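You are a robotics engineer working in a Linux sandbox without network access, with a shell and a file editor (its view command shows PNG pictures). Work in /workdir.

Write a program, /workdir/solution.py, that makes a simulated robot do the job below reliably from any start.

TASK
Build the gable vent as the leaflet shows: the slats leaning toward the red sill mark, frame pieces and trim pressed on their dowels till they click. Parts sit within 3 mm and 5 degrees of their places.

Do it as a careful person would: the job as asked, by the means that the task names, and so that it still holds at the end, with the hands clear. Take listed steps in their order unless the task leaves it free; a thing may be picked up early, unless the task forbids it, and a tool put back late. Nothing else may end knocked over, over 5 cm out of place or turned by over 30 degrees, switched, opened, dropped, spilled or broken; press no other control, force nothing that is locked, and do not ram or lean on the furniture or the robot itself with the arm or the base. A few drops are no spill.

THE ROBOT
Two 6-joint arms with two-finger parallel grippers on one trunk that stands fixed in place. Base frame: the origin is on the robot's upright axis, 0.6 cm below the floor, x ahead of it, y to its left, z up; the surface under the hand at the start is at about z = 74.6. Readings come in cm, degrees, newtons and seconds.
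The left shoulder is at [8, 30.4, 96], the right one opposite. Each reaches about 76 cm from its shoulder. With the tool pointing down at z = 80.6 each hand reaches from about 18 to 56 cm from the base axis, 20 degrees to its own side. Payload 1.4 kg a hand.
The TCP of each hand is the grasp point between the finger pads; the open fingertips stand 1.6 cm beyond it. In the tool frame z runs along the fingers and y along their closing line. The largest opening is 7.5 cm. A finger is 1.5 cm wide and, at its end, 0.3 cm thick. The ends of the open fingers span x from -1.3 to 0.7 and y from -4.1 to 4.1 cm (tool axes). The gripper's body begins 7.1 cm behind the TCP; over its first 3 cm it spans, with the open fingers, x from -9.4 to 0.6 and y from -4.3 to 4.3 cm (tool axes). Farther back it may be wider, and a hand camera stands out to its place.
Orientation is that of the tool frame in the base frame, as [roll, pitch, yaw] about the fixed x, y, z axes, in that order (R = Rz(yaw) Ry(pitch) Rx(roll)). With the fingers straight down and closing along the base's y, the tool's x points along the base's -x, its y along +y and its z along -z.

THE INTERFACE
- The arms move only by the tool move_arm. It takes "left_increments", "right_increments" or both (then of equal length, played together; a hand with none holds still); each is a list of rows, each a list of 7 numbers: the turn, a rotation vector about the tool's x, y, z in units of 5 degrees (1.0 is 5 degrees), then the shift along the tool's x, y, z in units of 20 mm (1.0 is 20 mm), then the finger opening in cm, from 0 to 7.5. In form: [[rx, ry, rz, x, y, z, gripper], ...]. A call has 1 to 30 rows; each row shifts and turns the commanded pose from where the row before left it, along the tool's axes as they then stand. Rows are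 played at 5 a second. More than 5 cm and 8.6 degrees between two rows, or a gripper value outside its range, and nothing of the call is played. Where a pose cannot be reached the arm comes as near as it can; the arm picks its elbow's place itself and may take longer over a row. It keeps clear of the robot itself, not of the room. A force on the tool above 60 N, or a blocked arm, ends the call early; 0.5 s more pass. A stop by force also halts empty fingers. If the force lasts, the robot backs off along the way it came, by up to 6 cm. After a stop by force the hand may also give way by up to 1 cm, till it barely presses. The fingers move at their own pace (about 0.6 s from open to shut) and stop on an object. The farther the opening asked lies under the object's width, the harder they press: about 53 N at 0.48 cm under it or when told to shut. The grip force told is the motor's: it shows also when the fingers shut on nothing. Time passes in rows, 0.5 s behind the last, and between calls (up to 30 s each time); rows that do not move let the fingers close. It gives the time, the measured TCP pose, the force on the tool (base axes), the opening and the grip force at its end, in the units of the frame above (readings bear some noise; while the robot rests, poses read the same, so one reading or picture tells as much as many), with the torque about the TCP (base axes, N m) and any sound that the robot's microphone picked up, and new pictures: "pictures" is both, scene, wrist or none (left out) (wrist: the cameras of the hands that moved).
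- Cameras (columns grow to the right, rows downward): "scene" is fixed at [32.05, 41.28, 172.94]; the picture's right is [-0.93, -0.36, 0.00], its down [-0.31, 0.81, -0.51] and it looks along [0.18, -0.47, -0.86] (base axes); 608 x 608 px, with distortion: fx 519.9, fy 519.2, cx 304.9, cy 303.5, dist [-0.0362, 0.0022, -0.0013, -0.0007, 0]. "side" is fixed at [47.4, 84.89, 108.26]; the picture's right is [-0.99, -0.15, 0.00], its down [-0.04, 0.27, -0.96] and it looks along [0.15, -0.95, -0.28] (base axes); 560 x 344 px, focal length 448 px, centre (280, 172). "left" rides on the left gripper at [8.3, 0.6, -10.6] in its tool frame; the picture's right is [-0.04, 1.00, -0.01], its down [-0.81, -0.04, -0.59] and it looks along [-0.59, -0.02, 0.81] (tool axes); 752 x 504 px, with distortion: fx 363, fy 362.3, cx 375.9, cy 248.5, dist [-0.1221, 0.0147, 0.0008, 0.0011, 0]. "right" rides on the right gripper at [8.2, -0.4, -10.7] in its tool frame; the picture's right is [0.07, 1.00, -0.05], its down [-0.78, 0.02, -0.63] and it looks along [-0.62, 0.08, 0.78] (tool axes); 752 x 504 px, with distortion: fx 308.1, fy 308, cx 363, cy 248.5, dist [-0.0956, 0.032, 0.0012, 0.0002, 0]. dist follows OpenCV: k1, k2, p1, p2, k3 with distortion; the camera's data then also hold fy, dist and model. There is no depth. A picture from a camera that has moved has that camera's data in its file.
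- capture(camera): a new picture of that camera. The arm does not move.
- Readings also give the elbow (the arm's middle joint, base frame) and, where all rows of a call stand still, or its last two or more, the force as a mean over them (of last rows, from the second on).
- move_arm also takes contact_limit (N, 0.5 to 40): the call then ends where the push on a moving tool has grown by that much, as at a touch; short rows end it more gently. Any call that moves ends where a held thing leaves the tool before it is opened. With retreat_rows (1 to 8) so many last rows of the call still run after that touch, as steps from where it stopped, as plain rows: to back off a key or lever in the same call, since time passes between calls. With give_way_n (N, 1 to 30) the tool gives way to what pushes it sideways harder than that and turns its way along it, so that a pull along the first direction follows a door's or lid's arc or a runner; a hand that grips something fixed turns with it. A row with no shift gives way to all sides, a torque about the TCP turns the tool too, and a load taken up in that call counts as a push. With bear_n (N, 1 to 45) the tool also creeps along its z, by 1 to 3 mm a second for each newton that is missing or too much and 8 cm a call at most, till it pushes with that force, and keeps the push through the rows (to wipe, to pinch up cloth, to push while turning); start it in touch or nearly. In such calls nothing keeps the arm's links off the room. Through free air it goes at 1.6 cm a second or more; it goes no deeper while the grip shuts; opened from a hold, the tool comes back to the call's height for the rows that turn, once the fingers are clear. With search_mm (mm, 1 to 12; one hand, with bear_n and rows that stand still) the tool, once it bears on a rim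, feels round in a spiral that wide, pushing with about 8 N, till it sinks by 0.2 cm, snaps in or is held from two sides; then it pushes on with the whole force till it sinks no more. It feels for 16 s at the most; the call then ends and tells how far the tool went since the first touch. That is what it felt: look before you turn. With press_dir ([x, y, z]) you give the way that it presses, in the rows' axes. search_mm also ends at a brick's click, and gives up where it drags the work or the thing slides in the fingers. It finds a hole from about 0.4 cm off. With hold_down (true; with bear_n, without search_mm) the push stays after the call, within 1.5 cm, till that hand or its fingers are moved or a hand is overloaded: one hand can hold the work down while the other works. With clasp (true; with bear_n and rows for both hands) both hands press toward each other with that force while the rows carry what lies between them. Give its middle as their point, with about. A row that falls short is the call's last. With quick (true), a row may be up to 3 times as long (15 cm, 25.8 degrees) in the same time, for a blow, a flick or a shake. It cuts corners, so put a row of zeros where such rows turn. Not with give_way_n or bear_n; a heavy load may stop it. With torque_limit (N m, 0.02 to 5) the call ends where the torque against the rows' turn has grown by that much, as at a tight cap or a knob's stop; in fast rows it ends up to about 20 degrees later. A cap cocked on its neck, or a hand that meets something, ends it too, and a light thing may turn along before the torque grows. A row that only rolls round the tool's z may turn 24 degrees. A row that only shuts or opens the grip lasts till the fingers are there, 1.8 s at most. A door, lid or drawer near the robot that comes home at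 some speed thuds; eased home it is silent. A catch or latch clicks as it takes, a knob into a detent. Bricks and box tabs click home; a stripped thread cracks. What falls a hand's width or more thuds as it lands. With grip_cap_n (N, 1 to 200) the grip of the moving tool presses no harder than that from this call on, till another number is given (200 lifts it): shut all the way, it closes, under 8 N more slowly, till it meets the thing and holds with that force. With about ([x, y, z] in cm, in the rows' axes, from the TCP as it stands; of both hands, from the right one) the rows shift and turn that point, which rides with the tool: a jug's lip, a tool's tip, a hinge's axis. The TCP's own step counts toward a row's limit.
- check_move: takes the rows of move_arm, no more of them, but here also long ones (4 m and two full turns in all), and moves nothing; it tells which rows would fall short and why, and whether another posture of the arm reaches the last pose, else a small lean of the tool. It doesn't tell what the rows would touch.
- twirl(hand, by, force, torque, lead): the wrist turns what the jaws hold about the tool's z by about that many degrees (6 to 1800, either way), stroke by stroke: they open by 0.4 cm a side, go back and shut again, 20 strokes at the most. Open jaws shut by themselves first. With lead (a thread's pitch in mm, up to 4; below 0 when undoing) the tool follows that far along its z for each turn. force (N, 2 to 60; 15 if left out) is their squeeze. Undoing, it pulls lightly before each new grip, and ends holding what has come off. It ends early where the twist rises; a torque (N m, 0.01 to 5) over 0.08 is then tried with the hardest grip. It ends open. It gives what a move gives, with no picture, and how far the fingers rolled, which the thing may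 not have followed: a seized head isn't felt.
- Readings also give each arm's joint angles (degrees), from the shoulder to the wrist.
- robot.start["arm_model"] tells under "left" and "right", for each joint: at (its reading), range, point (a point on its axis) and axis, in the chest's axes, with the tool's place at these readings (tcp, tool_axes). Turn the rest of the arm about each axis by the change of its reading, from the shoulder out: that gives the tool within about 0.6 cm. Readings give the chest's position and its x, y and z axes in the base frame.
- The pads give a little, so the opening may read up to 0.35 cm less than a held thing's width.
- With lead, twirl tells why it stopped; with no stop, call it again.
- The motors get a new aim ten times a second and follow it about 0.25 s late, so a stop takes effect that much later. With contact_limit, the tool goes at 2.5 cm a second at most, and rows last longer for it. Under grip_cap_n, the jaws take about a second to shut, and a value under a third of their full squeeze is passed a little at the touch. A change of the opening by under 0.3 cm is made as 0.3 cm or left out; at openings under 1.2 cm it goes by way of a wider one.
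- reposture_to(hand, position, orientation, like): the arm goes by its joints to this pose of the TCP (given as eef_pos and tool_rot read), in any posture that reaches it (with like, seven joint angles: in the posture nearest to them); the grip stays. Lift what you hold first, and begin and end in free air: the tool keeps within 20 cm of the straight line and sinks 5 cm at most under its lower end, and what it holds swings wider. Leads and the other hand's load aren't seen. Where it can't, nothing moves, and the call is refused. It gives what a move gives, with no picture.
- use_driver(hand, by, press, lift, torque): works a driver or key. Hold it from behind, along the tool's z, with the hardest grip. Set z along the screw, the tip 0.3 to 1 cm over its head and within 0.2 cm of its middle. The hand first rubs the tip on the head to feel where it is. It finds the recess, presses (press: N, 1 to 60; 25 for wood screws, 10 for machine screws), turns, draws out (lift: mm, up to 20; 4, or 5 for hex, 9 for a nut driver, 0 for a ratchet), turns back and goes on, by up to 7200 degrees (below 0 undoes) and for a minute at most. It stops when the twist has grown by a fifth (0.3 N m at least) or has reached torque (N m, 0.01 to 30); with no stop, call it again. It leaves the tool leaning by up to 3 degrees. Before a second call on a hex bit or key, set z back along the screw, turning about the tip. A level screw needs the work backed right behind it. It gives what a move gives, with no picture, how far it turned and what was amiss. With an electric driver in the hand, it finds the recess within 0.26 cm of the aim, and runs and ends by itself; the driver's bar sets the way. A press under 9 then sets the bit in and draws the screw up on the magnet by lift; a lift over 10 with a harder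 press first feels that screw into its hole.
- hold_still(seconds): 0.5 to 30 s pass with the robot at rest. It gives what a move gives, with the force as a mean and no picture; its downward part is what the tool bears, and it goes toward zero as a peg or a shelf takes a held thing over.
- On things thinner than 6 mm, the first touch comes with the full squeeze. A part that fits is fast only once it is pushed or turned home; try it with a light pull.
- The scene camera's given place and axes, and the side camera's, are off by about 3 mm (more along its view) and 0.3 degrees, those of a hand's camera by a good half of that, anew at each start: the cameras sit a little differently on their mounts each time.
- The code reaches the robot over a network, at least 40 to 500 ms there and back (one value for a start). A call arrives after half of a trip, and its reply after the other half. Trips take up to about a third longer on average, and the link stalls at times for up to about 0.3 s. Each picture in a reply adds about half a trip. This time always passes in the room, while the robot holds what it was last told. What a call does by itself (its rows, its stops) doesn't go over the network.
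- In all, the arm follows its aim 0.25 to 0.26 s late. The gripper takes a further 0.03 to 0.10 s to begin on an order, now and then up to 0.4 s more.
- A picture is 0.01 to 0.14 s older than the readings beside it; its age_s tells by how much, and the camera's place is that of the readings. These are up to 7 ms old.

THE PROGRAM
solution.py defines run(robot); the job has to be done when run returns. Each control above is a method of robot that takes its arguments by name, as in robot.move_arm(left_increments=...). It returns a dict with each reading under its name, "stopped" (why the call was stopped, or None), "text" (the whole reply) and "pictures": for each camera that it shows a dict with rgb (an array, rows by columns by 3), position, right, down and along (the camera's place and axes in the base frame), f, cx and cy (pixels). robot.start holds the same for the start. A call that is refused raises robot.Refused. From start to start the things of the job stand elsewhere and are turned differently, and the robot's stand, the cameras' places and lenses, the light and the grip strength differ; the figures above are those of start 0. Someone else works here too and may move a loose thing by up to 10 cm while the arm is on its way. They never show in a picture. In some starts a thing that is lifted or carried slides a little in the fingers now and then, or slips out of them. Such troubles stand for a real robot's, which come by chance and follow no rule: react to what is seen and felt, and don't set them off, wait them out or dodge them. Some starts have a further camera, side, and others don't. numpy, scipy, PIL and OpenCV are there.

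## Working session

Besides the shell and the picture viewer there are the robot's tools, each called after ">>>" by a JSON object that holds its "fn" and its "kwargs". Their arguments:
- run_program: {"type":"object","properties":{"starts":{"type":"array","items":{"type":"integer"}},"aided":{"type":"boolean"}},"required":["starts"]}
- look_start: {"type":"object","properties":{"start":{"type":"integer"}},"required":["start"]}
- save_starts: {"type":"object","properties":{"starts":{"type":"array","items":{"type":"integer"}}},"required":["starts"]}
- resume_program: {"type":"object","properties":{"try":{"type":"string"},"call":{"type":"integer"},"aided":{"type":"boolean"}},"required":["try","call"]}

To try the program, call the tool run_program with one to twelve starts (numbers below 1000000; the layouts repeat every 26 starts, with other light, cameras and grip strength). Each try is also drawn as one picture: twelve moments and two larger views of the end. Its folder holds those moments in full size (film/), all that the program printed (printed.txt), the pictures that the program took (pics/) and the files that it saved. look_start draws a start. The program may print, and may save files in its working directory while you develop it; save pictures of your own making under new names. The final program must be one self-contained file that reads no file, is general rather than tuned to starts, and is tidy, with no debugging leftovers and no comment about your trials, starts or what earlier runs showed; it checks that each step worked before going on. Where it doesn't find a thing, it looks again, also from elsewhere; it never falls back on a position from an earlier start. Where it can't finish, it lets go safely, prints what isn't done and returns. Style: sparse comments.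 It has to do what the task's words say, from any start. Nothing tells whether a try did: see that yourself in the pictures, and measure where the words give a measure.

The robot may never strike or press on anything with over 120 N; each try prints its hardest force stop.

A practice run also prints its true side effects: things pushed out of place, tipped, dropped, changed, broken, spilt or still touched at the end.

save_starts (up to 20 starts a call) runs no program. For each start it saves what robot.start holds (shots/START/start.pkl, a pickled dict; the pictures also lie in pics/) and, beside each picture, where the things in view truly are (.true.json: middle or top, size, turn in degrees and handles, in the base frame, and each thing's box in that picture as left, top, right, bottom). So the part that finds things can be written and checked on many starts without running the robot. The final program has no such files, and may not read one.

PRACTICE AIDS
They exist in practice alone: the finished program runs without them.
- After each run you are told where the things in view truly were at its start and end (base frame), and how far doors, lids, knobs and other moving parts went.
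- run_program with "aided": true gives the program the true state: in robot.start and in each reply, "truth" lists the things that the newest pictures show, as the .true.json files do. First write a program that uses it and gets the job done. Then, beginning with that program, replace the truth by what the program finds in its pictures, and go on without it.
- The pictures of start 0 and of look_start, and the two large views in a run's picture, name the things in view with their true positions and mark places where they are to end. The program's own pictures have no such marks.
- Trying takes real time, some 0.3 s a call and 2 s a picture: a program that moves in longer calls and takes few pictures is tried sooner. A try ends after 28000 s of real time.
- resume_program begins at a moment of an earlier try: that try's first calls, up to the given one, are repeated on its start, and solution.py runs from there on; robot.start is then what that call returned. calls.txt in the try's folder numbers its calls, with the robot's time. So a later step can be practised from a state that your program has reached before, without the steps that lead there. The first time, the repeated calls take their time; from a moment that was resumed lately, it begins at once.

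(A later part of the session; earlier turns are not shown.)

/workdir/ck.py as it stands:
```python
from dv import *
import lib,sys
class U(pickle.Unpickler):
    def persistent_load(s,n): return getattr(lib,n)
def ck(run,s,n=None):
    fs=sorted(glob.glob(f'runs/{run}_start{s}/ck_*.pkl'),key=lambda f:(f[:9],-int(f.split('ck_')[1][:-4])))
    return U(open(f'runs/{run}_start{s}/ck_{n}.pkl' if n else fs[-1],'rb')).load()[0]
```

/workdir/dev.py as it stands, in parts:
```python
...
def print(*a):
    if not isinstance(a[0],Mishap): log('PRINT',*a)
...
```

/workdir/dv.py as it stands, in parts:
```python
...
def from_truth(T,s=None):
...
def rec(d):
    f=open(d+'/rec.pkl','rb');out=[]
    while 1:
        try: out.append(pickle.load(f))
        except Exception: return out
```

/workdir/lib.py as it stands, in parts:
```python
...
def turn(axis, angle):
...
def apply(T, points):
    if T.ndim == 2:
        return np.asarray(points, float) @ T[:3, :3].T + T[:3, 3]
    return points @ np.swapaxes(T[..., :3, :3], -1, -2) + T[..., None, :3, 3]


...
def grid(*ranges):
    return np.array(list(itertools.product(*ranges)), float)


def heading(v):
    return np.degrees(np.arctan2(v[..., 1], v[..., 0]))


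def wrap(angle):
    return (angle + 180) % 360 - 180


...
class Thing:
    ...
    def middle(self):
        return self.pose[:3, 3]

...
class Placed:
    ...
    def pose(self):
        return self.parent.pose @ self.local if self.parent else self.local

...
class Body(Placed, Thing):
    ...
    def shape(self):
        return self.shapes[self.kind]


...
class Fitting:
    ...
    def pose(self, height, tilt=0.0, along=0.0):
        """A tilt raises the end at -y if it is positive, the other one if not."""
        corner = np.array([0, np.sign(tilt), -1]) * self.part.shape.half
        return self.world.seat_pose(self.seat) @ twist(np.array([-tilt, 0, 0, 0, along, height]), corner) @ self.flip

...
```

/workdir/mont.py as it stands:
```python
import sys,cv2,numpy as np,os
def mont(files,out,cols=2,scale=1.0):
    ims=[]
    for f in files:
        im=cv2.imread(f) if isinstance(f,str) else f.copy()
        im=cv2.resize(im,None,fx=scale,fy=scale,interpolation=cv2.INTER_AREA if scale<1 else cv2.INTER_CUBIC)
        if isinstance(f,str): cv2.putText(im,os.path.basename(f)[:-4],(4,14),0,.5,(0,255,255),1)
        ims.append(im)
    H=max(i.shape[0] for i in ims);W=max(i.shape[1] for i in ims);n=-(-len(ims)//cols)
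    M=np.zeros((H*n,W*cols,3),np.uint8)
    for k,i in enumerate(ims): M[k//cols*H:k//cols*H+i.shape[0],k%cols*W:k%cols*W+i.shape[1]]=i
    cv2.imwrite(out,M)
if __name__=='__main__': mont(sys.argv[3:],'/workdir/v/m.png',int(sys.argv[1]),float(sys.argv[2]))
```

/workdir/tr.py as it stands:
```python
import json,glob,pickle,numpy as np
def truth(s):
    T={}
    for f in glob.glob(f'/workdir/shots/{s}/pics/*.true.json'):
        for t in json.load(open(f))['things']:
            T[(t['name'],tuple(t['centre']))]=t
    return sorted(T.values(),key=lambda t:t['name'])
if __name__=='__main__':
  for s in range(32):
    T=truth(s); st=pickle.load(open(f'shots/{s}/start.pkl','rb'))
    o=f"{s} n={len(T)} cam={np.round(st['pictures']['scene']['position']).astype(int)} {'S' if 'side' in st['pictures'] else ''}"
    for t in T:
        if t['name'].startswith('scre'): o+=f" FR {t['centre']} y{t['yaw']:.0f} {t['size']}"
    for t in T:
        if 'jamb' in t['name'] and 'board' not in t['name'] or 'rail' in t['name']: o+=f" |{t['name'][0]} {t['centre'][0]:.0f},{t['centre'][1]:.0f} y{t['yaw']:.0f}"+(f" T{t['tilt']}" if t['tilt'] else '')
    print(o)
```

```bash
cd /workdir; ./lb
```

```text
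== /workdir/runs/026_start0
 41:su<r4
  45 MISHAP the frame isn't where it should be |
  62 found frame@[ 64 -10 75] 0.72 [-0. 0. 1.] |<r5
  74 !! stopped : stopped in row 8 (right hand): the held thing left the tool; the commanded pose is now the measured one |
  74 !! stopped in row 8 (right hand) : the held thing left the tool; the commanded pose is now the measured one |
  76 MISHAP the frame slipped out of the fingers |
  93 found frame@[ 63 -11 75] 0.72 [0. 0. 1.] |<r5 112:leja<r11..p! 164:rija<r7..p! 212:hera<r2
  221 !! stopped : stopped in row 6 (right hand): the held thing left the tool; the commanded pose is now the measured one |
  221 !! stopped in row 6 (right hand) : the held thing left the tool; the commanded pose is now the measured one |
  221 MISHAP the rail slipped out of the fingers |
  239 found rail@[ 52 -37 78] 0.86 [-0. 0. 1.] |<r2...p! 298:sira<r4...p
  343 !! left hand out of reach, approached as far as the arm can : row 2 (row 2: the arm would meet the robot's body; short by 2.6 cm and 0.0 degrees) |
  343 MISHAP the left arm was stopped: row 2 (row 2: the arm would meet the robot's body; short by 2.6 cm and 0.0 degrees) |p! 372:sl5<r2.. 409:sl4<r2.. 448:sl3<r2.. 488:sl2<r3.. 527:sl1<r6.. 564:letr<l5..p! 622:ritr<l25<r12..p! 693:hetr<r14..p! 748:sitr<r14<l9..pppp
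  866 !! stopped : stopped in row 4 (right hand): the force on the tool passed its limit at 60 N (the readings are from after the stop); the commanded pose is now the measu |
  866 !! stops so far : 1, the hardest at 60 N |
  866 !! stopped in row 4 (right hand) : the force on the tool passed its limit at 60 N (the readings are from after the stop); the commanded pose is now the measured one |
  867 !! stops so far : 1, the hardest at 60 N |
  868 !! stops so far : 1, the hardest at 60 N |
  871 !! stops so far : 1, the hardest at 60 N |
  871 PRINT The vent is built. |
  871 END 1633s 152cpu MB 299 |
== /workdir/runs/026_start1
 40:su<r5 55:leja<l14<r7..p! 121:rija<r12..p! 179:hera<r5...p! 238:sira<r14<l6...p! 311:sl5<r2.. 347:sl4<r2.. 383:sl3<r2.. 421:sl2<r3.. 457:sl1<r6.. 493:letr<l4..p! 545:ritr<l5..p! 594:hetr<r6..p! 647:sitr<r24
  663 TRACE False [0. 0. 0. 0. 0. 0.] |
  663 MISHAP the short trim isn't where it should be |
  678 TRACE True [-0.01 -0.39 -0.22 -0.41 -1.67 0. ] |<l8..p!
  736 PRINT The vent is built. |
  736 END 1375s 137cpu MB 290 |
== /workdir/runs/026_start2
 40:su<l5 53:leja<l16<r9..p! 123:rija<l3..p! 175:hera<r4...p! 246:sira<r3...p! 304:sl5<r2.. 339:sl4<r2.. 374:sl3<r2.. 410:sl2<r3.. 446:sl1<r6.. 481:letr<l4.!. 516:ritr<l4.!. 553:hetr<r5....!. 632:sitr<r9.!.
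  675 PRINT The vent is built. |
  675 END 1413s 128cpu MB 273 |
== /workdir/runs/026_start3
 40:su 40:leja<l25<r20<l23<r25
  115 MISHAP no way to hand the left jamb over |
  128 MISHAP no way to hand the left jamb over |
  149 found left jamb@[ 37 -15 76] 0.75 [0. 0. 1.] |<l22<r21<l24
  194 !! right hand out of reach, approached as far as the arm can : row 1 (row 1: the arm can't take that pose from this posture; short by 0.0 cm and 3.0 degrees) |
  194 MISHAP the right arm was stopped: row 1 (row 1: the arm can't take that pose from this posture; short by 0.0 cm and 3.0 degrees) |
  208 MISHAP no way to hand the left jamb over |
  231 found left jamb@[51 40 76] 0.75 [0. 0. 1.] |<l22<r20<l22
  286 MISHAP no way to hand the left jamb over |
  300 MISHAP no way to hand the left jamb over |
  321 found left jamb@[50 40 76] 0.76 [0. 0. 1.] |<l22<r21<l20<r22
  390 MISHAP no way to hand the left jamb over |<l23<r21<l21
  468 MISHAP no way to hand the left jamb over |
  489 found left jamb@[47 46 76] 0.69 [-0. -0. 1.] |<l23<r20<l22<r24
  563 MISHAP no way to hand the left jamb over |
  563 PRINT Stopping: no way to hand the left jamb over |
  568 PRINT Not done: left jamb, right jamb, head rail, sill rail, slat 5, slat 4, slat 3, slat 2, slat 1, left trim, right trim, head trim, sill trim |
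  568 END 1312s 121cpu MB 281 |
== /workdir/runs/026_start4
 42:su<r8 57:leja<l26<r20<l22<r21
  135 MISHAP no way to hand the left jamb over |
  148 MISHAP no way to hand the left jamb over |
  171 found left jamb@[ 50 -56 77] 0.76 [ 0. -0. 1.] |<r5..p! 225:rija<r14..p! 275:hera<r13<l7...!. 356:sira<r15<l9...p! 432:sl5<r7.. 469:sl4<r10.. 506:sl3<l13.. 546:sl2<r16
  551 MISHAP the slat isn't where it should be |
  570 TRACE True [ 0.01 0. 0.12 -0.02 -0.01 -0.01] |
  570 found short trim@[ 70 -38 76] 0.77 [ 0.02 -0.12 0.99] |
  570 found board@[ 49 -23 75] 0.31 [ 0. -0. 1.] |
  570 found slat@[ 44 -33 79] 0.64 [-0. -0.3 0.96] |
  570 found slat@[ 46 -33 79] 0.59 [ 0.01 -0.28 0.96] |
  570 found short trim@[ 47 -42 76] 0.76 [ 0.01 -0. 1. ] |<r17<l13.. 629:sl1<r17<l14
  666 MISHAP no way to hand the slat over |<r27<l12.. 739:letr<l23<r12.
  786 MISHAP the frame has moved |..
  843 MISHAP the frame has moved |
  865 TRACE False [ 0. 0. 0. 0. 0. -0.] |
  865 MISHAP the vent isn't where it was |
  893 TRACE False [0. 0. 0. 0. 0. 0.] |
  893 MISHAP the vent isn't where it was |
  921 TRACE False [0. 0. 0. 0. 0. 0.] |
  921 MISHAP the vent isn't where it was |
  949 TRACE False [0. 0. 0. 0. 0. 0.] |
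  949 MISHAP the vent isn't where it was |
  977 TRACE False [0. 0. 0. 0. 0. 0.] |
  977 MISHAP the vent isn't where it was |
  1005 TRACE False [0. 0. 0. 0. 0. 0.] |
  1005 MISHAP the vent isn't where it was |
  1033 TRACE False [0. 0. 0. 0. 0. 0.] |
  1033 MISHAP the vent isn't where it was |
  1033 PRINT Stopping: the vent isn't where it was |
  1033 PRINT Not done: left trim, right trim, head trim, sill trim |
  1033 END 2197s 280cpu MB 316 |
== /workdir/runs/026_start5
 40:su<r4 53:leja<l13<r6..p! 129:rija<l4...p! 190:hera<r5...p! 250:sira<r13<l5............
  466 MISHAP the sill rail doesn't go in |
  477 TRACE True [ 0.03 0.01 -15.52 -4.15 2.03 0.03] |
  480 TRACE False [ 0. 0. 0. 0. 0. -0.] |....p! 545:sl5<r3.. 585:sl4<r3.. 623:sl3<r3
  637 !! left hand out of reach, approached as far as the arm can : row 8 (row 8: the arm would meet the robot's body; short by 0.5 cm and 1.0 degrees) |
  637 MISHAP the left arm was stopped: row 8 (row 8: the arm would meet the robot's body; short by 0.5 cm and 1.0 degrees) |
  648 TRACE True [ 0.02 0.03 -0.05 0.01 0.05 0.01] |..pppp
  723 MISHAP the slat 3 isn't home |
  740 found board@[51 28 75] 0.58 [-0. 0. 1.] |
  740 found long trim@[52 31 76] 0.85 [ 0.02 -0. 1. ] |
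  740 found long trim@[53 37 76] 0.85 [-0.02 -0. 1. ] | 740:sl2<r3
  753 TRACE False [ 0. 0. 0. -0. 0. 0.] |
  755 !! left hand out of reach, approached as far as the arm can : row 14 (row 14: the arm would meet the robot's body; short by 0.4 cm and 1.0 degrees) |
  755 MISHAP the left arm was stopped: row 14 (row 14: the arm would meet the robot's body; short by 0.4 cm and 1.0 degrees) |
  771 !! left hand out of reach, approached as far as the arm can : row 10 (row 10: the arm would meet the robot's body; short by 0.8 cm and 2.0 degrees) |
  771 MISHAP the left arm was stopped: row 10 (row 10: the arm would meet the robot's body; short by 0.8 cm and 2.0 degrees) |
  793 found slat@[ 46 -22 78] 0.78 [ 0.01 -0.01 1. ] |<r3
  797 MISHAP things have moved near the slat |<r3.. 855:sl1<r7.
  891 TRACE True [-0.2 -1.93 -0.19 0.25 -1.17 -0.77] |
  895 MISHAP the slat isn't where it should be |.
  920 TRACE False [0. 0. 0. 0. 0. 0.] |
  927 TRACE True [-0.81 -4.81 -0.06 0.44 1.58 -1.39] |
  931 MISHAP the slat isn't where it should be |
  953 found slat@[ 48 -22 77] 0.67 [0. 0. 1.] |<r7
  972 TRACE True [-0.08 0.16 -0.04 0.02 -0. 0.05] |.
  981 TRACE False [ 0. 0. 0. 0. 0. -0.] |
  990 TRACE False [0. 0. 0. 0. 0. 0.] |
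  991 MISHAP the slat isn't where it should be |
  1010 TRACE True [ 0.37 0.76 -0.17 -0.19 0.01 -0.34] |...
  1044 TRACE True [-2.81 3.38 -0.08 -0.16 0.04 -0.43] |. 1052:letr<l6.!. 1095:ritr<l5.!. 1134:hetr<r6.!. 1168:sitr<r5..p!
  1219 PRINT The vent is built. |
  1219 END 2295s 239cpu MB 295 |
== /workdir/runs/026_start6
 40:su<l4 56:leja<r12...p! 122:rija<r17
  128 MISHAP out of the right arm's reach |<l19<r13..p! 234:hera<r3...p! 299:sira<r21<l15...p! 389:sl5<l9.. 430:sl4<l11.. 472:sl3<l14.. 520:sl2<r24<l21.. 576:sl1<r28
  591 MISHAP no way to hand the slat over |<l28<r24<l25
  658 MISHAP no way to hand the slat over |
  680 found slat@[45 51 77] 0.53 [-0.01 -0. 1. ] |<l28<r25<l28
  729 MISHAP no way to hand the slat over |<r27<l27
  783 MISHAP no way to hand the slat over |
  805 found slat@[45 52 77] 0.55 [-0.01 0. 1. ] |<l28<r24<l27<r25
  877 MISHAP no way to hand the slat over |
  890 MISHAP no way to hand the slat over |
  913 found slat@[ 49 -13 77] 0.83 [-0.01 -0.02 1. ] |<r28<l24<r26<l25
  984 MISHAP no way to hand the slat over |<r28<l27<r28
  1054 MISHAP no way to hand the slat over |
  1076 found slat@[ 45 -50 77] 0.68 [-0.02 0. 1. ] |<r28<l26<r25<l27
  1145 MISHAP no way to hand the slat over |
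  1145 PRINT Stopping: no way to hand the slat over |
  1151 PRINT Not done: slat 1, left trim, right trim, head trim, sill trim |
  1151 END 2225s 213cpu MB 287 |
== /workdir/runs/026_start7
 40:su<r5 54:leja<l3..p! 105:rija<r8...p! 173:hera<r4...p! 230:sira<r3....p! 300:sl5<r2.. 339:sl4<r2
  354 TRACE True [ 0.75 -1.13 -0.43 -0.07 -0.9 -1.13] |.. 380:sl3<r2
  395 TRACE True [-0.78 -0.16 -0.14 0. -0.03 -0.31] |.. 421:sl2<r3
  426 MISHAP things have moved near the slat |<r3.. 480:sl1<r6.. 518:letr<l5..p! 575:ritr<l18......p! 668:hetr<r4....p! 746:sitr<r5..p!
  797 PRINT The vent is built. |
  797 END 1678s 127cpu MB 301 |
```

```bash
cd /workdir && for s in 0 1 2 3 4 5 6 7; do grep -h ' sz' runs/026_start$s/log.txt | cut -c1-260; done; python3 -c "
import tr
print([(s,t['name'][:7],t['tilt']) for s in range(32) for t in tr.truth(s) if 'trim' in t['name'] and t['tilt']>12])"; awk '$1>=748' runs/026_start0/log.txt | grep -v ' see \|settle' | cut -c1-130 | head -30
```

```text
 41 sz-0.003 off[ 0.12 -0.09 -0.  ] edge[ 0.99 -0.12 28.2 ] fr72 bo54 bo68 le81 ri79 ra85 ra82 sl79 sl77 sl79 sl77 sl82 lo85 lo75 sh79 sh71(0.3,177/0)
 40 sz-0.001 off[ 0.19 -0.26 -0.07] edge[ 1.    0.08 27.6 ] fr80 bo61 bo59 le75 ri76 ra79 ra76 sl83 sl82 sl78 sl79(0.2,5/0) sl85 lo81 lo79 sh80 sh75
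 40 sz-0.003 off[ 0.09  0.28 -0.15] edge[ 1.    0.07 24.3 ] fr71 bo66 bo63 le80(0.6,110/90) ri80 ra83 ra82 sl78 sl83 sl83 sl81 sl79 lo89 lo84 sh78 sh80
 40 sz+0.002 off[ 0.12 -0.05 -0.27] edge[ 1.   -0.01 24.3 ] fr78 bo77 bo69 le79(0.5,123/90) ri83 ra86 ra83 sl83 sl83 sl77 sl74 sl76 lo89 lo88 sh79 sh75
 42 sz+0.003 off[ 0.22 -0.18 -0.15] edge[ 1.   -0.02 30.  ] fr72 bo71 bo68 le67 ri72 ra78 ra77 sl81 sl79 sl78 sl67 sl62 lo84 lo67 sh84 sh75
 40 sz-0.000 off[ 0.24  0.24 -0.31] edge[ 1.   -0.01 29.7 ] fr80 bo57 bo63 le80 ri80 ra72 ra81 sl73 sl72 sl71 sl68 sl55 lo89 lo85 sh74 sh71
 40 sz-0.004 off[ 0.11  0.67 -0.21] edge[ 1.    0.07 25.2 ] fr71 bo71 bo69 le75 ri72 ra84 ra83 sl82 sl81 sl84 sl70 sl60 lo85 lo83 sh82 sh80
 40 sz+0.002 off[ 0.12 -0.16 -0.14] edge[ 1.  -0.1 30.9] fr78 bo68 bo59 le83 ri82 ra86 ra82 sl78 sl79 sl79 sl76(0.1,6/0) sl75 lo86 lo83 sh84 sh77
[(0, 'short t', 14), (26, 'short t', 14)]
748 truth ([52.7, -12.0, 81.1], -85.0, 0) ([41.1, -13.0, 75.6], -85.0, 0)
748 CHECKPOINT sill trim
748 fill >sill trim
748  fetch >sill trim
748   close_on short trim@[ 35 -51  76] G(r c14.6 [-0.5 -4.4 33.9  1.3  1.3 -0.  -0. ])
756  get_ready R >sill trim
759   seating 550.7 rel 0.0
764   close_on short trim@[43  9 91] G(l c9.6 [ 0.   0.7 12.3  0.8  1.   0.   0. ])
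780   seating 3.1 rel 0.0
780  mount L >sill trim
786   offs [-0.7  -0.05  5.94] [-0.72 -0.05  6.18]
799   felt [ 0.07  0.02 -0.08] [ 0.12  0.02 -0.12]
803   offs [-0.08  0.05 -0.04] [-0.04  0.05  0.03]
808  press   
825  press   
840  press   
854  press   
866   !! stopped : stopped in row 4 (right hand): the force on the tool passed its limit at 60 N (the readings are from after the 
866   !! stops so far : 1, the hardest at 60 N
866   !! stopped in row 4 (right hand) : the force on the tool passed its limit at 60 N (the readings are from after the stop); th
867   !! stops so far : 1, the hardest at 60 N
868  !! stops so far : 1, the hardest at 60 N
870  felt [ 0.05 -0.03 -0.03] [ 0.06 -0.03 -0.03]
870 truth ([29.4, -14.0, 80.8], -85.0, 180) ([41.1, -13.0, 75.6], -85.0, 0)
871 !! stops so far : 1, the hardest at 60 N
871 PRINT The vent is built.
871 END 1633s 152cpu MB 299
```

View /workdir/runs/026_start4/film.png

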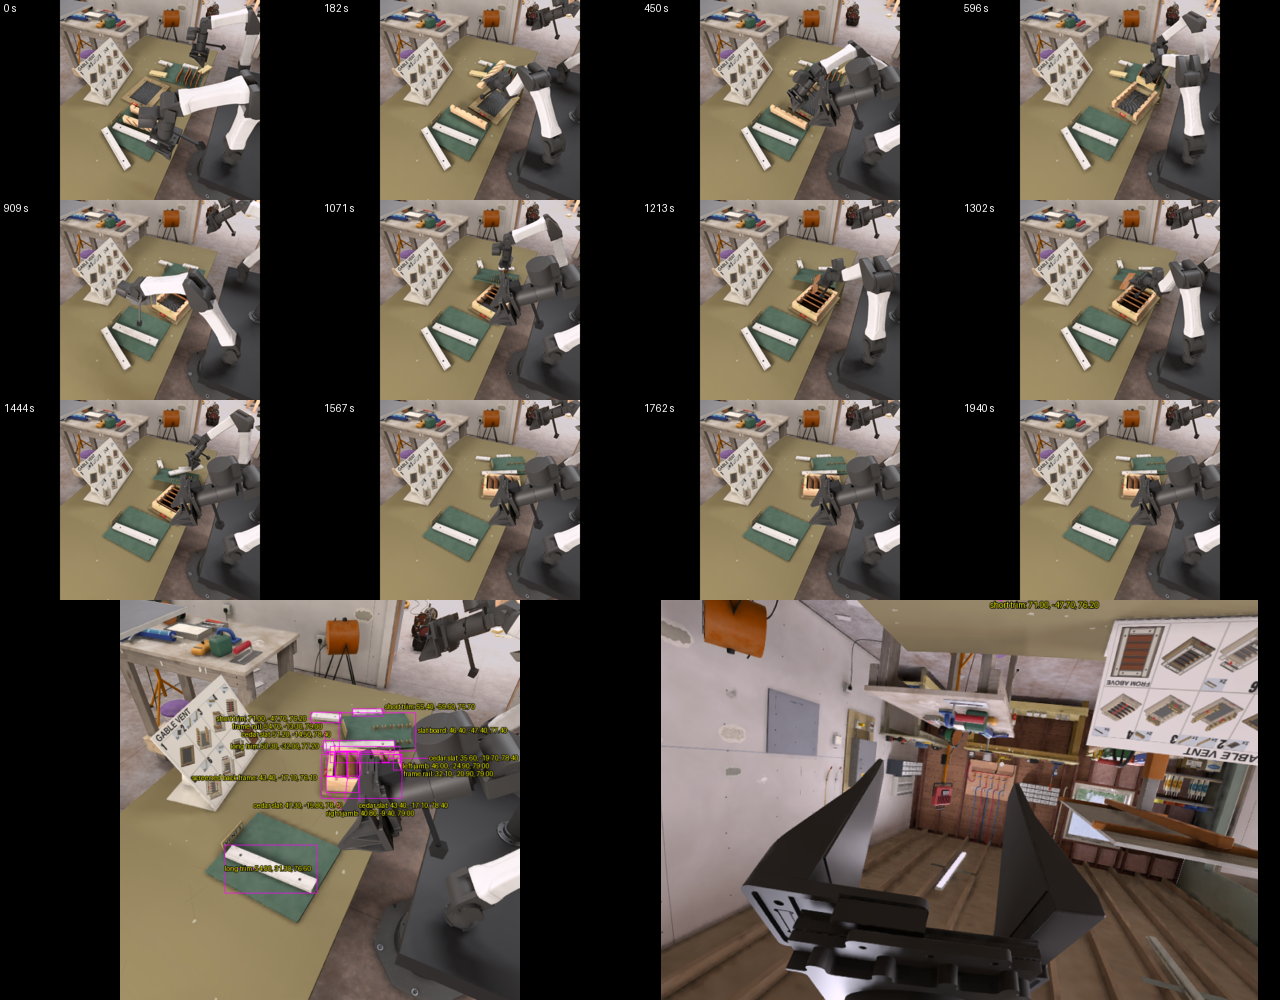

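```bash
cd /workdir && awk '$1>=772 && $1<=850' runs/026_start4/log.txt | cut -c1-150; grep frame_move runs/026_start[346]/log.txt
```

```text
773   see r ri85/116 LO81/95 
773   see s bo63/138 fr47/32 LO74/39 [ 0.05  0.38  0.06 -0.03 -0.    0.05]
773   seating 4.9 rel 0.0
773  mount R >left trim
778   see l le40/177 fr11/43 bo61/133 LO72/173 
778   see r ri75/114 ra7/49 LO80/94 [ 0.08  0.69  0.1   0.02  0.01 -0.  ]
778   offs [-0.02 -0.11  3.72] [-0.17 -0.11  3.76]
782   settle 0.64/0.12 in 3
785   see l le32/175 bo65/132 fr15/46 LO76/162 
785   see r ri71/104 ra7/53 LO69/99 [ 7.31  0.03  0.    0.01  0.06 -0.52]
786   MISHAP the frame has moved
786 survey 
790  see s bo63/134 fr38/42 
793  see l le58/154 ri71/128 lo81/126 fr30/71 ra38/70 
796  see l fr47/217 ri63/142 ra71/143 le59/144 
797  take_stock 
797   see s bo63/134 fr37/41 
797   see l le58/155 ri70/127 lo81/127 fr32/69 ra36/70 
797   see l fr47/218 ri63/142 ra71/143 le59/143 
797 fill >left trim
797  get_ready R >left trim
800   see r ra12/102 fr37/80 LO77/97 
800   see s bo64/137 fr38/40 ra43/32 LO69/43 [-1.81 -1.39  0.14  0.01 -0.01  0.11]
800   seating 5.8 rel 0.0
800  mount R >left trim
805   see l le42/162 ra39/39 fr39/30 bo81/133 LO75/163 
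805   see r ri75/107 ra7/62 LO69/98 [ 0.12  1.02 -0.03 -0.01 -0.01 -0.01]
805   offs [-0.37  0.34  3.18] [-0.22  0.34  3.39]
809   settle 0.61/0.12 in 3
812   see l le33/152 bo81/132 ra38/39 fr39/32 LO78/151 
812   see r ra3/59 LO63/91 [ 6.75 -0.79  0.12  0.03  0.08 -0.47]
822   settle 0.91/0.07 in 10
823   felt [ 0.16 -0.73  2.35] [-0.19 -0.75  1.49]
827   see l le31/136 ra37/39 fr35/32 bo81/130 LO63/132 
827   see r ra2/61 bo24/44 ra12/35 sl1/32 LO52/50 [ 8.69 -0.63  1.26 -0.07  0.2  -0.48]
827   offs [-0.25 -0.45  0.99] [-0.72 -0.56  3.16]
837   settle 0.99/0.07 in 10
838   felt [ 0.03 -0.79  2.44] [-0.29 -0.81  1.51]
842   see l le32/143 ra38/39 fr34/32 bo81/130 LO77/116 
842   see r ri11/82 ra1/56 le6/84 sl1/43 fr4/20 LO10/50 [ 8.08 -0.18 -0.08 -0.01  0.02 -0.42]
843   MISHAP the frame has moved
843 set_down R
847 survey 
runs/026_start3/log.txt: 40  frame_move  ->   4.3s
runs/026_start4/log.txt: 42  frame_move  -> G(r c8.0 [ 0.4 -0.4 23.8  0.4  0.3  0.   0. ])  3.0s
runs/026_start4/log.txt: 57  frame_move  ->   2.6s
runs/026_start6/log.txt: 40  frame_move  -> G(l c4.7 [ 0.4  0.  -0.1  0.6  0.9  0.   0. ])  3.2s
runs/026_start6/log.txt: 56  frame_move  ->   3.5s
```

```bash
cd /workdir && python3 mont.py 3 0.7 runs/026_start4/ov/{738l,778l,778r,793l,796l,790s}.jpg || ls runs/026_start4/ov | grep '^7'; grep -E 'see.* fr|truth' runs/026_start4/log.txt | awk '$1>=500 && $1<=772' | sed 's/ \(bo\|sl\|SL\|lo\|sh\)[0-9/]*//g; s/\[ *[-0-9. ]*\]$//' | cut -c1-90 | tr -s ' ' | tr '\n' ';'
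```

```text
701r.jpg
701s.jpg
705l.jpg
705r.jpg
716l.jpg
716s.jpg
721l.jpg
721r.jpg
726l.jpg
726r.jpg
734l.jpg
734r.jpg
739l.jpg
739r.jpg
744l.jpg
744s.jpg
753l.jpg
753s.jpg
757l.jpg
757s.jpg
761l.jpg
761r.jpg
773r.jpg
773s.jpg
778l.jpg
778r.jpg
785l.jpg
785r.jpg
790s.jpg
793l.jpg
796l.jpg
797l.jpg
797s.jpg
501 see l le64/103 ra61/104 fr54/23 ;501 see r le75/144 fr76/101 ;506 see l le67/107 ri66/105 ra57/104 fr42/13 ;506 see r le76/166 fr73/146 ri77/139 ra77/104 ;506 truth ([41.7, -5.4, 78.4], -14.0, 36) ([42.7, -1.4, 76.1], 166.0, 0);512 see s fr59/81 ;522 see s fr58/81 ;527 see l le48/219 ra78/138 fr40/77 ;527 see r ri74/135 fr45/114 ra22/51 ;533 see l le53/182 ra76/124 fr47/68 ;533 see r ri78/112 fr44/104 ra23/51 ;541 see r le63/125 fr44/101 ra27/52 ;546 see l le55/206 ra75/118 fr52/62 ;546 see r ri74/139 le64/125 fr50/121 ra26/51 ;546 truth ([42.4, -1.1, 78.4], 167.0, 35) ([42.5, -1.1, 76.1], 167.0, 0);551 see s fr50/57 ;554 see s fr49/58 ;558 see l ra22/119 fr19/103 le9/56 ;566 see r fr21/47 ra10/34 ;569 see r ri76/102 fr47/84 ra25/64 ;570 see s fr49/58 ;570 see l ra22/119 fr19/103 le8/56 ;570 see l ra23/66 fr11/56 ;570 see r fr20/48 ra10/34 ;570 see r fr46/84 ra26/64 ;570 see s fr49/58 ;570 see l ra22/119 fr19/103 le8/56 ;570 see l ra24/67 fr7/51 ;570 see r fr21/48 ra10/36 ;570 see r ri77/102 fr47/85 ra25/64 ;570 see s fr49/58 ;570 see l ra21/119 fr29/68 le7/57 ;570 see l ra25/66 fr12/58 ;570 see r ra12/36 fr29/33 ;570 see r ri77/102 fr53/68 ra25/64 ;570 see s fr49/58 ;570 see l ra23/119 fr30/69 le7/55 ;570 see l ra24/67 fr12/58 ;570 see r ra12/34 fr30/34 ;570 see r fr57/67 ra25/64 ;570 see s fr49/58 ;570 see l ra21/119 fr31/68 le7/55 ;570 see l ra23/65 fr12/56 ;570 see r ra10/34 fr30/33 ;570 see r fr54/68 ra24/64 ;574 see r fr27/21 ;574 see s fr46/41 ;582 see r fr28/21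 ;582 see s fr46/41 ;587 see r le75/165 fr67/45 ;587 see s fr42/40 ;591 see l le55/178 ra63/127 fr42/94 ;591 see r le75/166 fr66/45 ;603 see l le61/194 fr52/76 ;603 see s fr53/54 ;608 see l le52/163 ra64/133 fr63/115 ;608 see r ri78/127 fr46/81 ;614 see l le48/148 ra58/143 fr69/125 ;614 see r ri78/115 fr37/77 ;624 see l ri62/200 fr35/31 ;624 see r fr58/73 ;629 see l le52/171 ra66/140 fr53/91 ;629 see r ri78/145 fr58/109 ra75/108 ;629 truth ([43.4, 2.9, 78.4], -13.0, 36) ([42.5, -1.1, 76.1], 167.0, 0);634 see r fr8/26 ;634 see s fr47/54 ;645 see r fr6/19 ;645 see s fr48/54 ;650 see r ra36/158 le43/136 fr6/48 ;650 see s fr46/56 ;654 see l ri75/130 ra44/100 fr40/80 le34/66 ;654 see r ra37/159 le41/135 fr6/49 ;666 see l ra62/121 le26/57 fr6/18 ;666 see s fr54/81 ra39/34 ;672 see r le60/157 fr41/123 ri75/106 ra31/99 ;675 see r le41/95 ra16/93 fr27/91 ;676 see r le61/154 fr44/127 ri75/106 ra30/99 ;676 see r fr18/119 le42/95 ra16/93 ;679 see l fr53/35 ;683 see l ra67/155 ri74/129 le55/119 fr41/42 ;683 see s fr55/62 le43/32 ;687 see r le63/128 ra32/76 fr59/62 ;687 see l ra64/155 ri75/128 le53/120 fr49/42 ;697 see r le60/147 fr49/64 ra29/50 ;697 see s fr50/46 ;701 see r le50/125 ra16/58 fr34/38 ;701 see s fr45/54 ;705 see l le37/147 fr6/26 ;705 see r le52/125 ra16/58 fr32/38 ;716 see l le41/155 fr8/31 ;716 see s fr55/81 ;721 see l ra72/126 le45/115 fr39/104 ;721 see r fr54/47 ;726 see l ra61/127 le48/126 fr40/103 ;726 see r fr55/47 ;734 see l ra56/122 fr42/117 le45/92 ;739 see l le48/129 ra62/107 fr39/106 ;739 truth ([44.3, 6.9, 78.4], -13.0, 36) ([42.5, -1.1, 76.1], 167.0, 0);744 see l fr39/46 LO83/121 ;744 see s fr39/29 LO85/29 ;753 see l fr41/41 LO71/98 ;753 see s fr35/26 LO82/21 ;757 see l ra74/164 ri70/141 fr57/117 LO77/98 ;757 see s fr57/69 LO68/14 ;761 see l ra74/165 ri72/141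 fr59/115 LO76/97 ;[ WARN:0@0.005] global loadsave.cpp:275 findDecoder imread_('runs/026_start4/ov/738l.jpg'): can't open/read file: check file path/integrity
Traceback (most recent call last):
  File "/workdir/mont.py", line 13, in <module>
    if __name__=='__main__': mont(sys.argv[3:],'/workdir/v/m.png',int(sys.argv[1]),float(sys.argv[2]))
                             ~~~~^^^^^^^^^^^^^^^^^^^^^^^^^^^^^^^^^^^^^^^^^^^^^^^^^^^^^^^^^^^^^^^^^^^^^
  File "/workdir/mont.py", line 6, in mont
    im=cv2.resize(im,None,fx=scale,fy=scale,interpolation=cv2.INTER_AREA if scale<1 else cv2.INTER_CUBIC)
cv2.error: OpenCV(4.12.0) /io/opencv/modules/imgproc/src/resize.cpp:4208: error: (-215:Assertion failed) !ssize.empty() in function 'resize'
```

View /workdir/v/m.png

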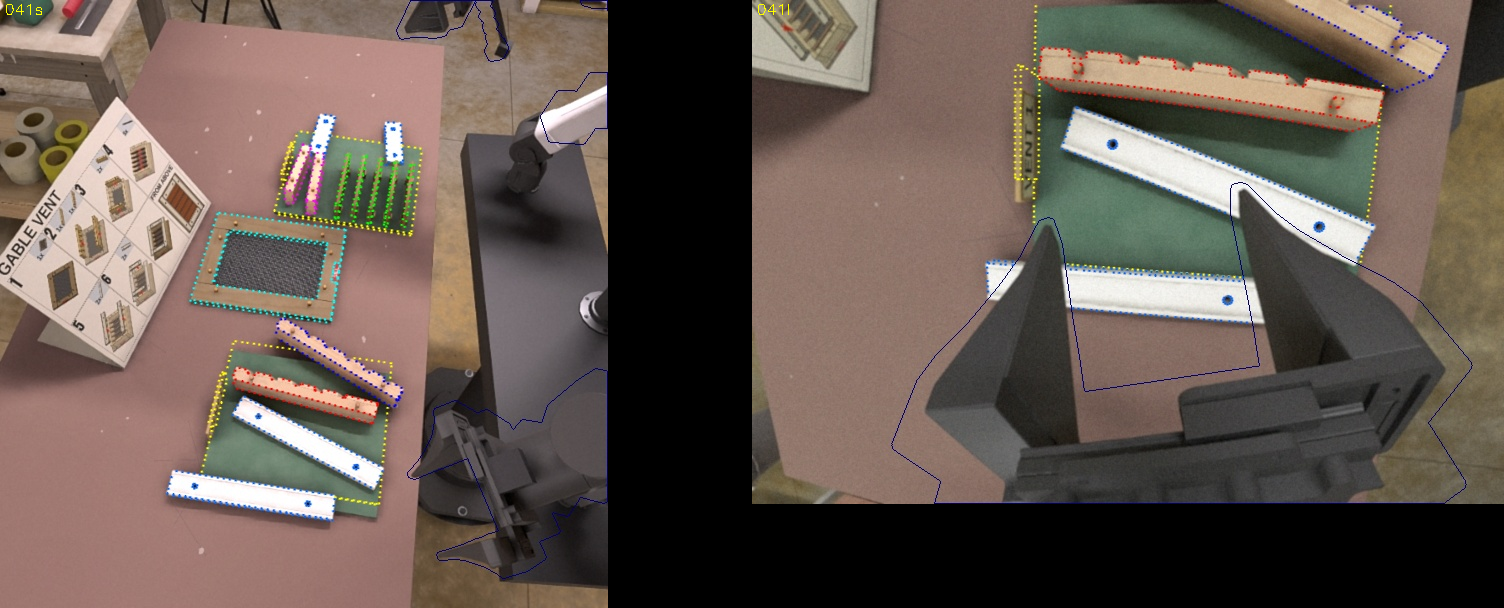

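```bash
cd /workdir && cat > ov <<'E'
#!/bin/bash
# ov RUN START cols scale names...
d=/workdir/runs/$1_start$2/ov; c=$3; s=$4; shift 4; f=""
for n in "$@"; do [ -f $d/$n.jpg ] && f="$f $d/$n.jpg" || echo "no $n"; done
rm -f /workdir/v/m.png; python3 /workdir/mont.py $c $s $f
E
chmod +x ov; ./ov 026 4 2 0.9 558l 654r 778l 778r
```

```text
(no output)
```

View /workdir/v/m.png

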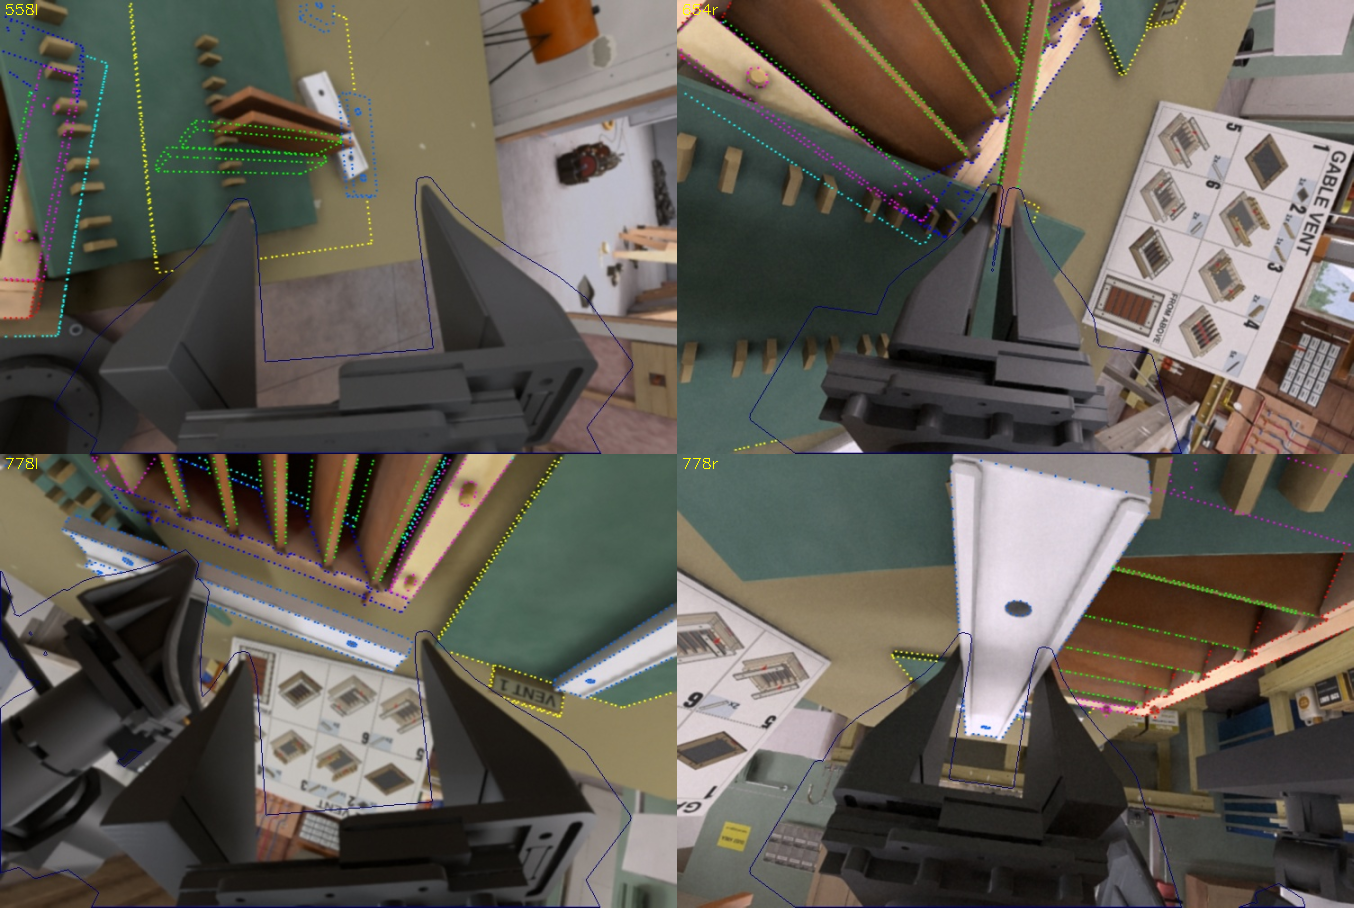

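```bash
cd /workdir && ./ov 026 4 2 0.8 512l 522l 512s 522s; awk '$1>=506 && $1<=523' runs/026_start4/log.txt | cut -c1-150; python3 -c "
from dv import *
for c,n,k,r in rec('runs/026_start4'):
    if 512<=c<=520 and n=='move_arm': print(c,len(k['left_increments']),r['left_eef_pos'],r['left_tool_rot'],r['left_contact_force'],r['left_width'])"
```

```text
506   see l le67/107 ri66/105 ra57/104 fr42/13 SL88/72 
506   see r le76/166 fr73/146 ri77/139 ra77/104 SL87/56 [-0.19 -0.7  -0.03 -0.02 -0.   -0.01]
506  felt [ 0.01 -0.01  0.01] [ 0.01 -0.01 -0.03]
506  felt [ 0.01 -0.01  0.01] [ 0.01 -0.01 -0.03]
506 truth ([41.7, -5.4, 78.4], -14.0, 36) ([42.7, -1.4, 76.1], 166.0, 0)
506 CHECKPOINT slat 3
506 fill >slat 3
506  fetch >slat 3
506   close_on slat@[ 38 -29  78] G(l c13.6 [ -0.9   1.3 -36.9   1.6   1.1   0.5 -16.5])
512    see l bo57/146 SL73/111 
512    see s bo61/126 fr59/81 SL0/0 [ 0.23 -0.14  0.01 -0.    0.03  0.06]
516    settle 0.07/0.13 in 3
517    settle 0.07/0.15 in 0
519  get_ready L >slat 3
522   see l sl18/116 bo20/95 sl10/74 sh8/60 sh28/44 SL67/89 
522   see s bo61/126 fr58/81 bo12/60 SL0/0 [-3.38  0.86 -4.91 -0.56 -0.11  0.48]
522   seating 4.9 rel 0.0
522  mount L >slat 3
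513 4 [36.67, -23.69, 82.29] [164.0, 33.7, 84.8] [-3.4, 8.3, 0.2] 3.91
514 2 [36.85, -23.97, 82.26] [163.7, 34.0, 84.6] [-4.2, 8.5, -0.2] 3.91
515 2 [36.97, -24.06, 82.52] [163.3, 34.2, 84.6] [-0.9, 2.9, -0.6] 3.91
516 2 [36.93, -23.96, 82.5] [163.6, 34.0, 84.6] [-0.2, 0.4, -0.8] 3.91
517 5 [37.5, -25.59, 80.3] [163.8, 33.8, 84.7] [-2.9, 7.4, 0.7] 3.91
518 2 [37.37, -25.64, 80.33] [164.4, 34.2, 85.5] [3.3, -3.7, 3.1] 0.86
519 8 [35.41, -23.28, 83.45] [170.4, 31.2, 88.8] [6.4, -9.1, -5.6] 0.68
```

View /workdir/v/m.png

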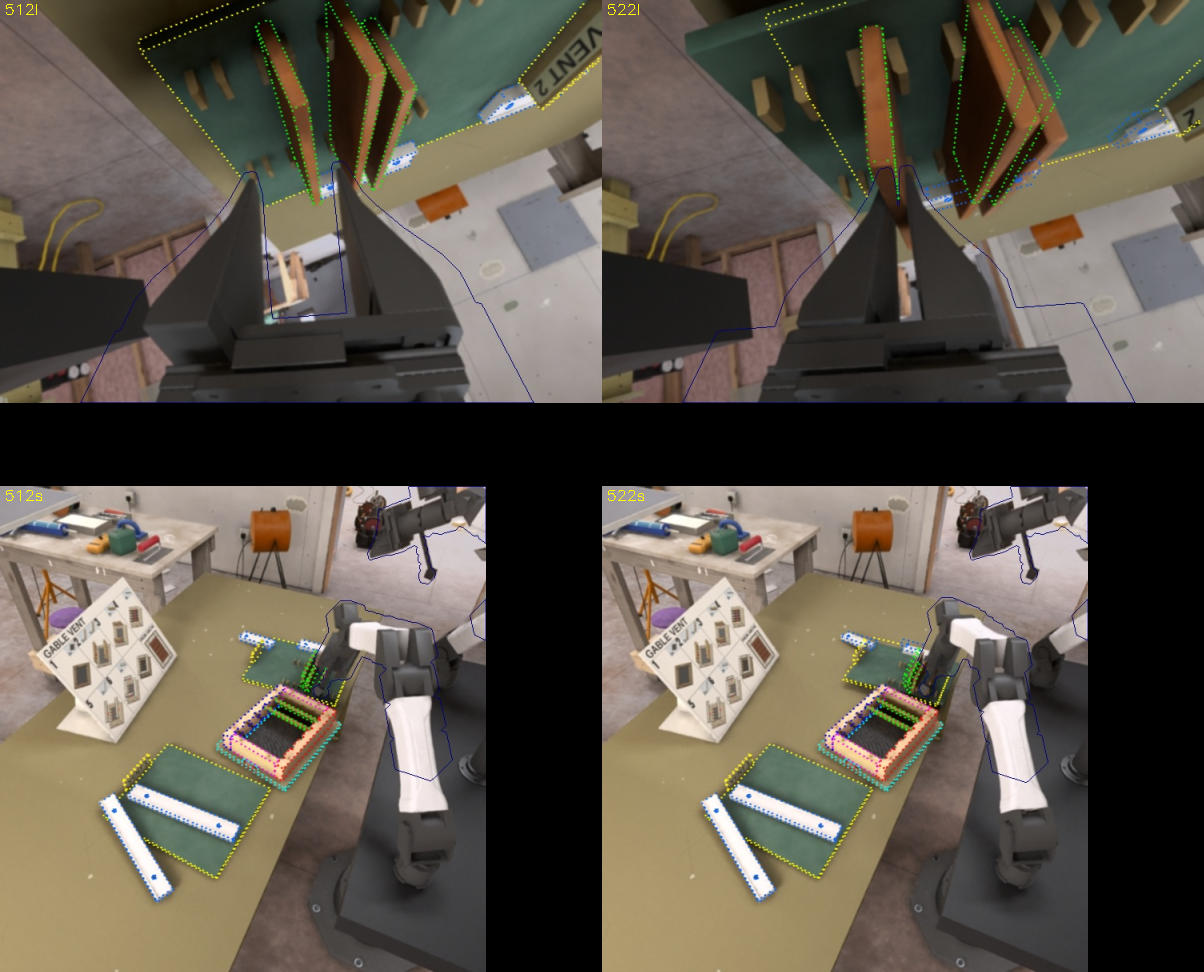

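```bash
cd /workdir && cat > t4.py <<'E'
from ck import *
import tr
from scipy import ndimage
ims=[]
for s in (3,4,6,15,5,7):
    T,sz=from_truth(tr.truth(s));fr=[t for t in T if t.kind=='frame'][0]
    im=np.full((560,400,3),255,np.uint8)
    P=lambda p:np.int32(np.c_[(p[:,0]-15)*5.5,(55-p[:,1])*5])
    for t in T:
        c=apply(t.pose,t.shape.half*np.array([(1,1,0),(1,-1,0),(-1,-1,0),(-1,1,0)]));cv2.polylines(im,[P(c)],1,(0,150,0) if t.kind=='board' else (0,0,0))
    cv2.circle(im,P(apply(fr.pose,[[0,-13,0]]))[0].tolist(),5,(0,0,255),-1);cv2.putText(im,str(s),(5,20),0,.7,0);ims.append(im)
    xs,ys,th=np.arange(34,70.1,1),np.arange(-25,20.1,.5),np.arange(-450,271,5)
    out=[]
    for skip in ((),('left jamb','right jamb'),('left jamb','right jamb','rail')):
        pts=np.vstack([apply(t.pose,t.shape.hull) for t in T if t is not fr and t.kind not in skip])[:,:2]
        pts=pts[np.unique(np.rint(pts/.8),axis=0,return_index=True)[1]]
        G=grid(xs,ys);room=[]
        for a in range(0,180,5):
            R=turn('z',a)[:2,:2];room.append((abs((pts@R)[None]-(G@R)[:,None])-fr.shape.half[:2]).max(-1).min(1).reshape(len(xs),len(ys)))
        room=np.array(room)[(th%180)//5];h=heading(fr.pose[:2,0])
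        st=(abs(th-h).argmin(),abs(xs-fr.middle[0]).argmin(),abs(ys-fr.middle[1]).argmin())
        res=[]
        for xmax in (56,70):
          for m in np.arange(3,-6,-.25):
            L=ndimage.label((room>m)&((xs<=max(xmax,fr.middle[0]+1))[None,:,None]))[0]
            good=(abs(wrap(th+50))<=55)[:,None,None]&(xs<=46)[None,:,None]
            if L[st] and ((L==L[st])&good).any(): break
          res.append(float(m))
        out.append(res)
    print(s,round(sz,3),round(h),room[st].round(1),out)
cv2.imwrite('v/m.png',cv2.resize(np.hstack(ims),None,fx=.7,fy=.7,interpolation=cv2.INTER_AREA))
E
python3 t4.py
```

```text
3 0.989 -169 1.9 [[1.5, 1.75], [1.75, 1.75], [1.75, 1.75]]
4 1.021 172 1.2 [[0.5, 0.5], [0.5, 0.5], [0.5, 0.75]]
6 1.068 95 3.8 [[-1.5, 0.0], [-1.5, 0.25], [-1.5, 0.25]]
15 1.054 179 4.2 [[2.5, 2.5], [2.5, 2.5], [2.5, 3.0]]
5 1.032 -79 1.4 [[1.25, 1.25], [1.25, 1.25], [1.25, 1.25]]
7 1.061 0 3.9 [[2.5, 2.5], [2.5, 2.5], [2.5, 2.5]]
```

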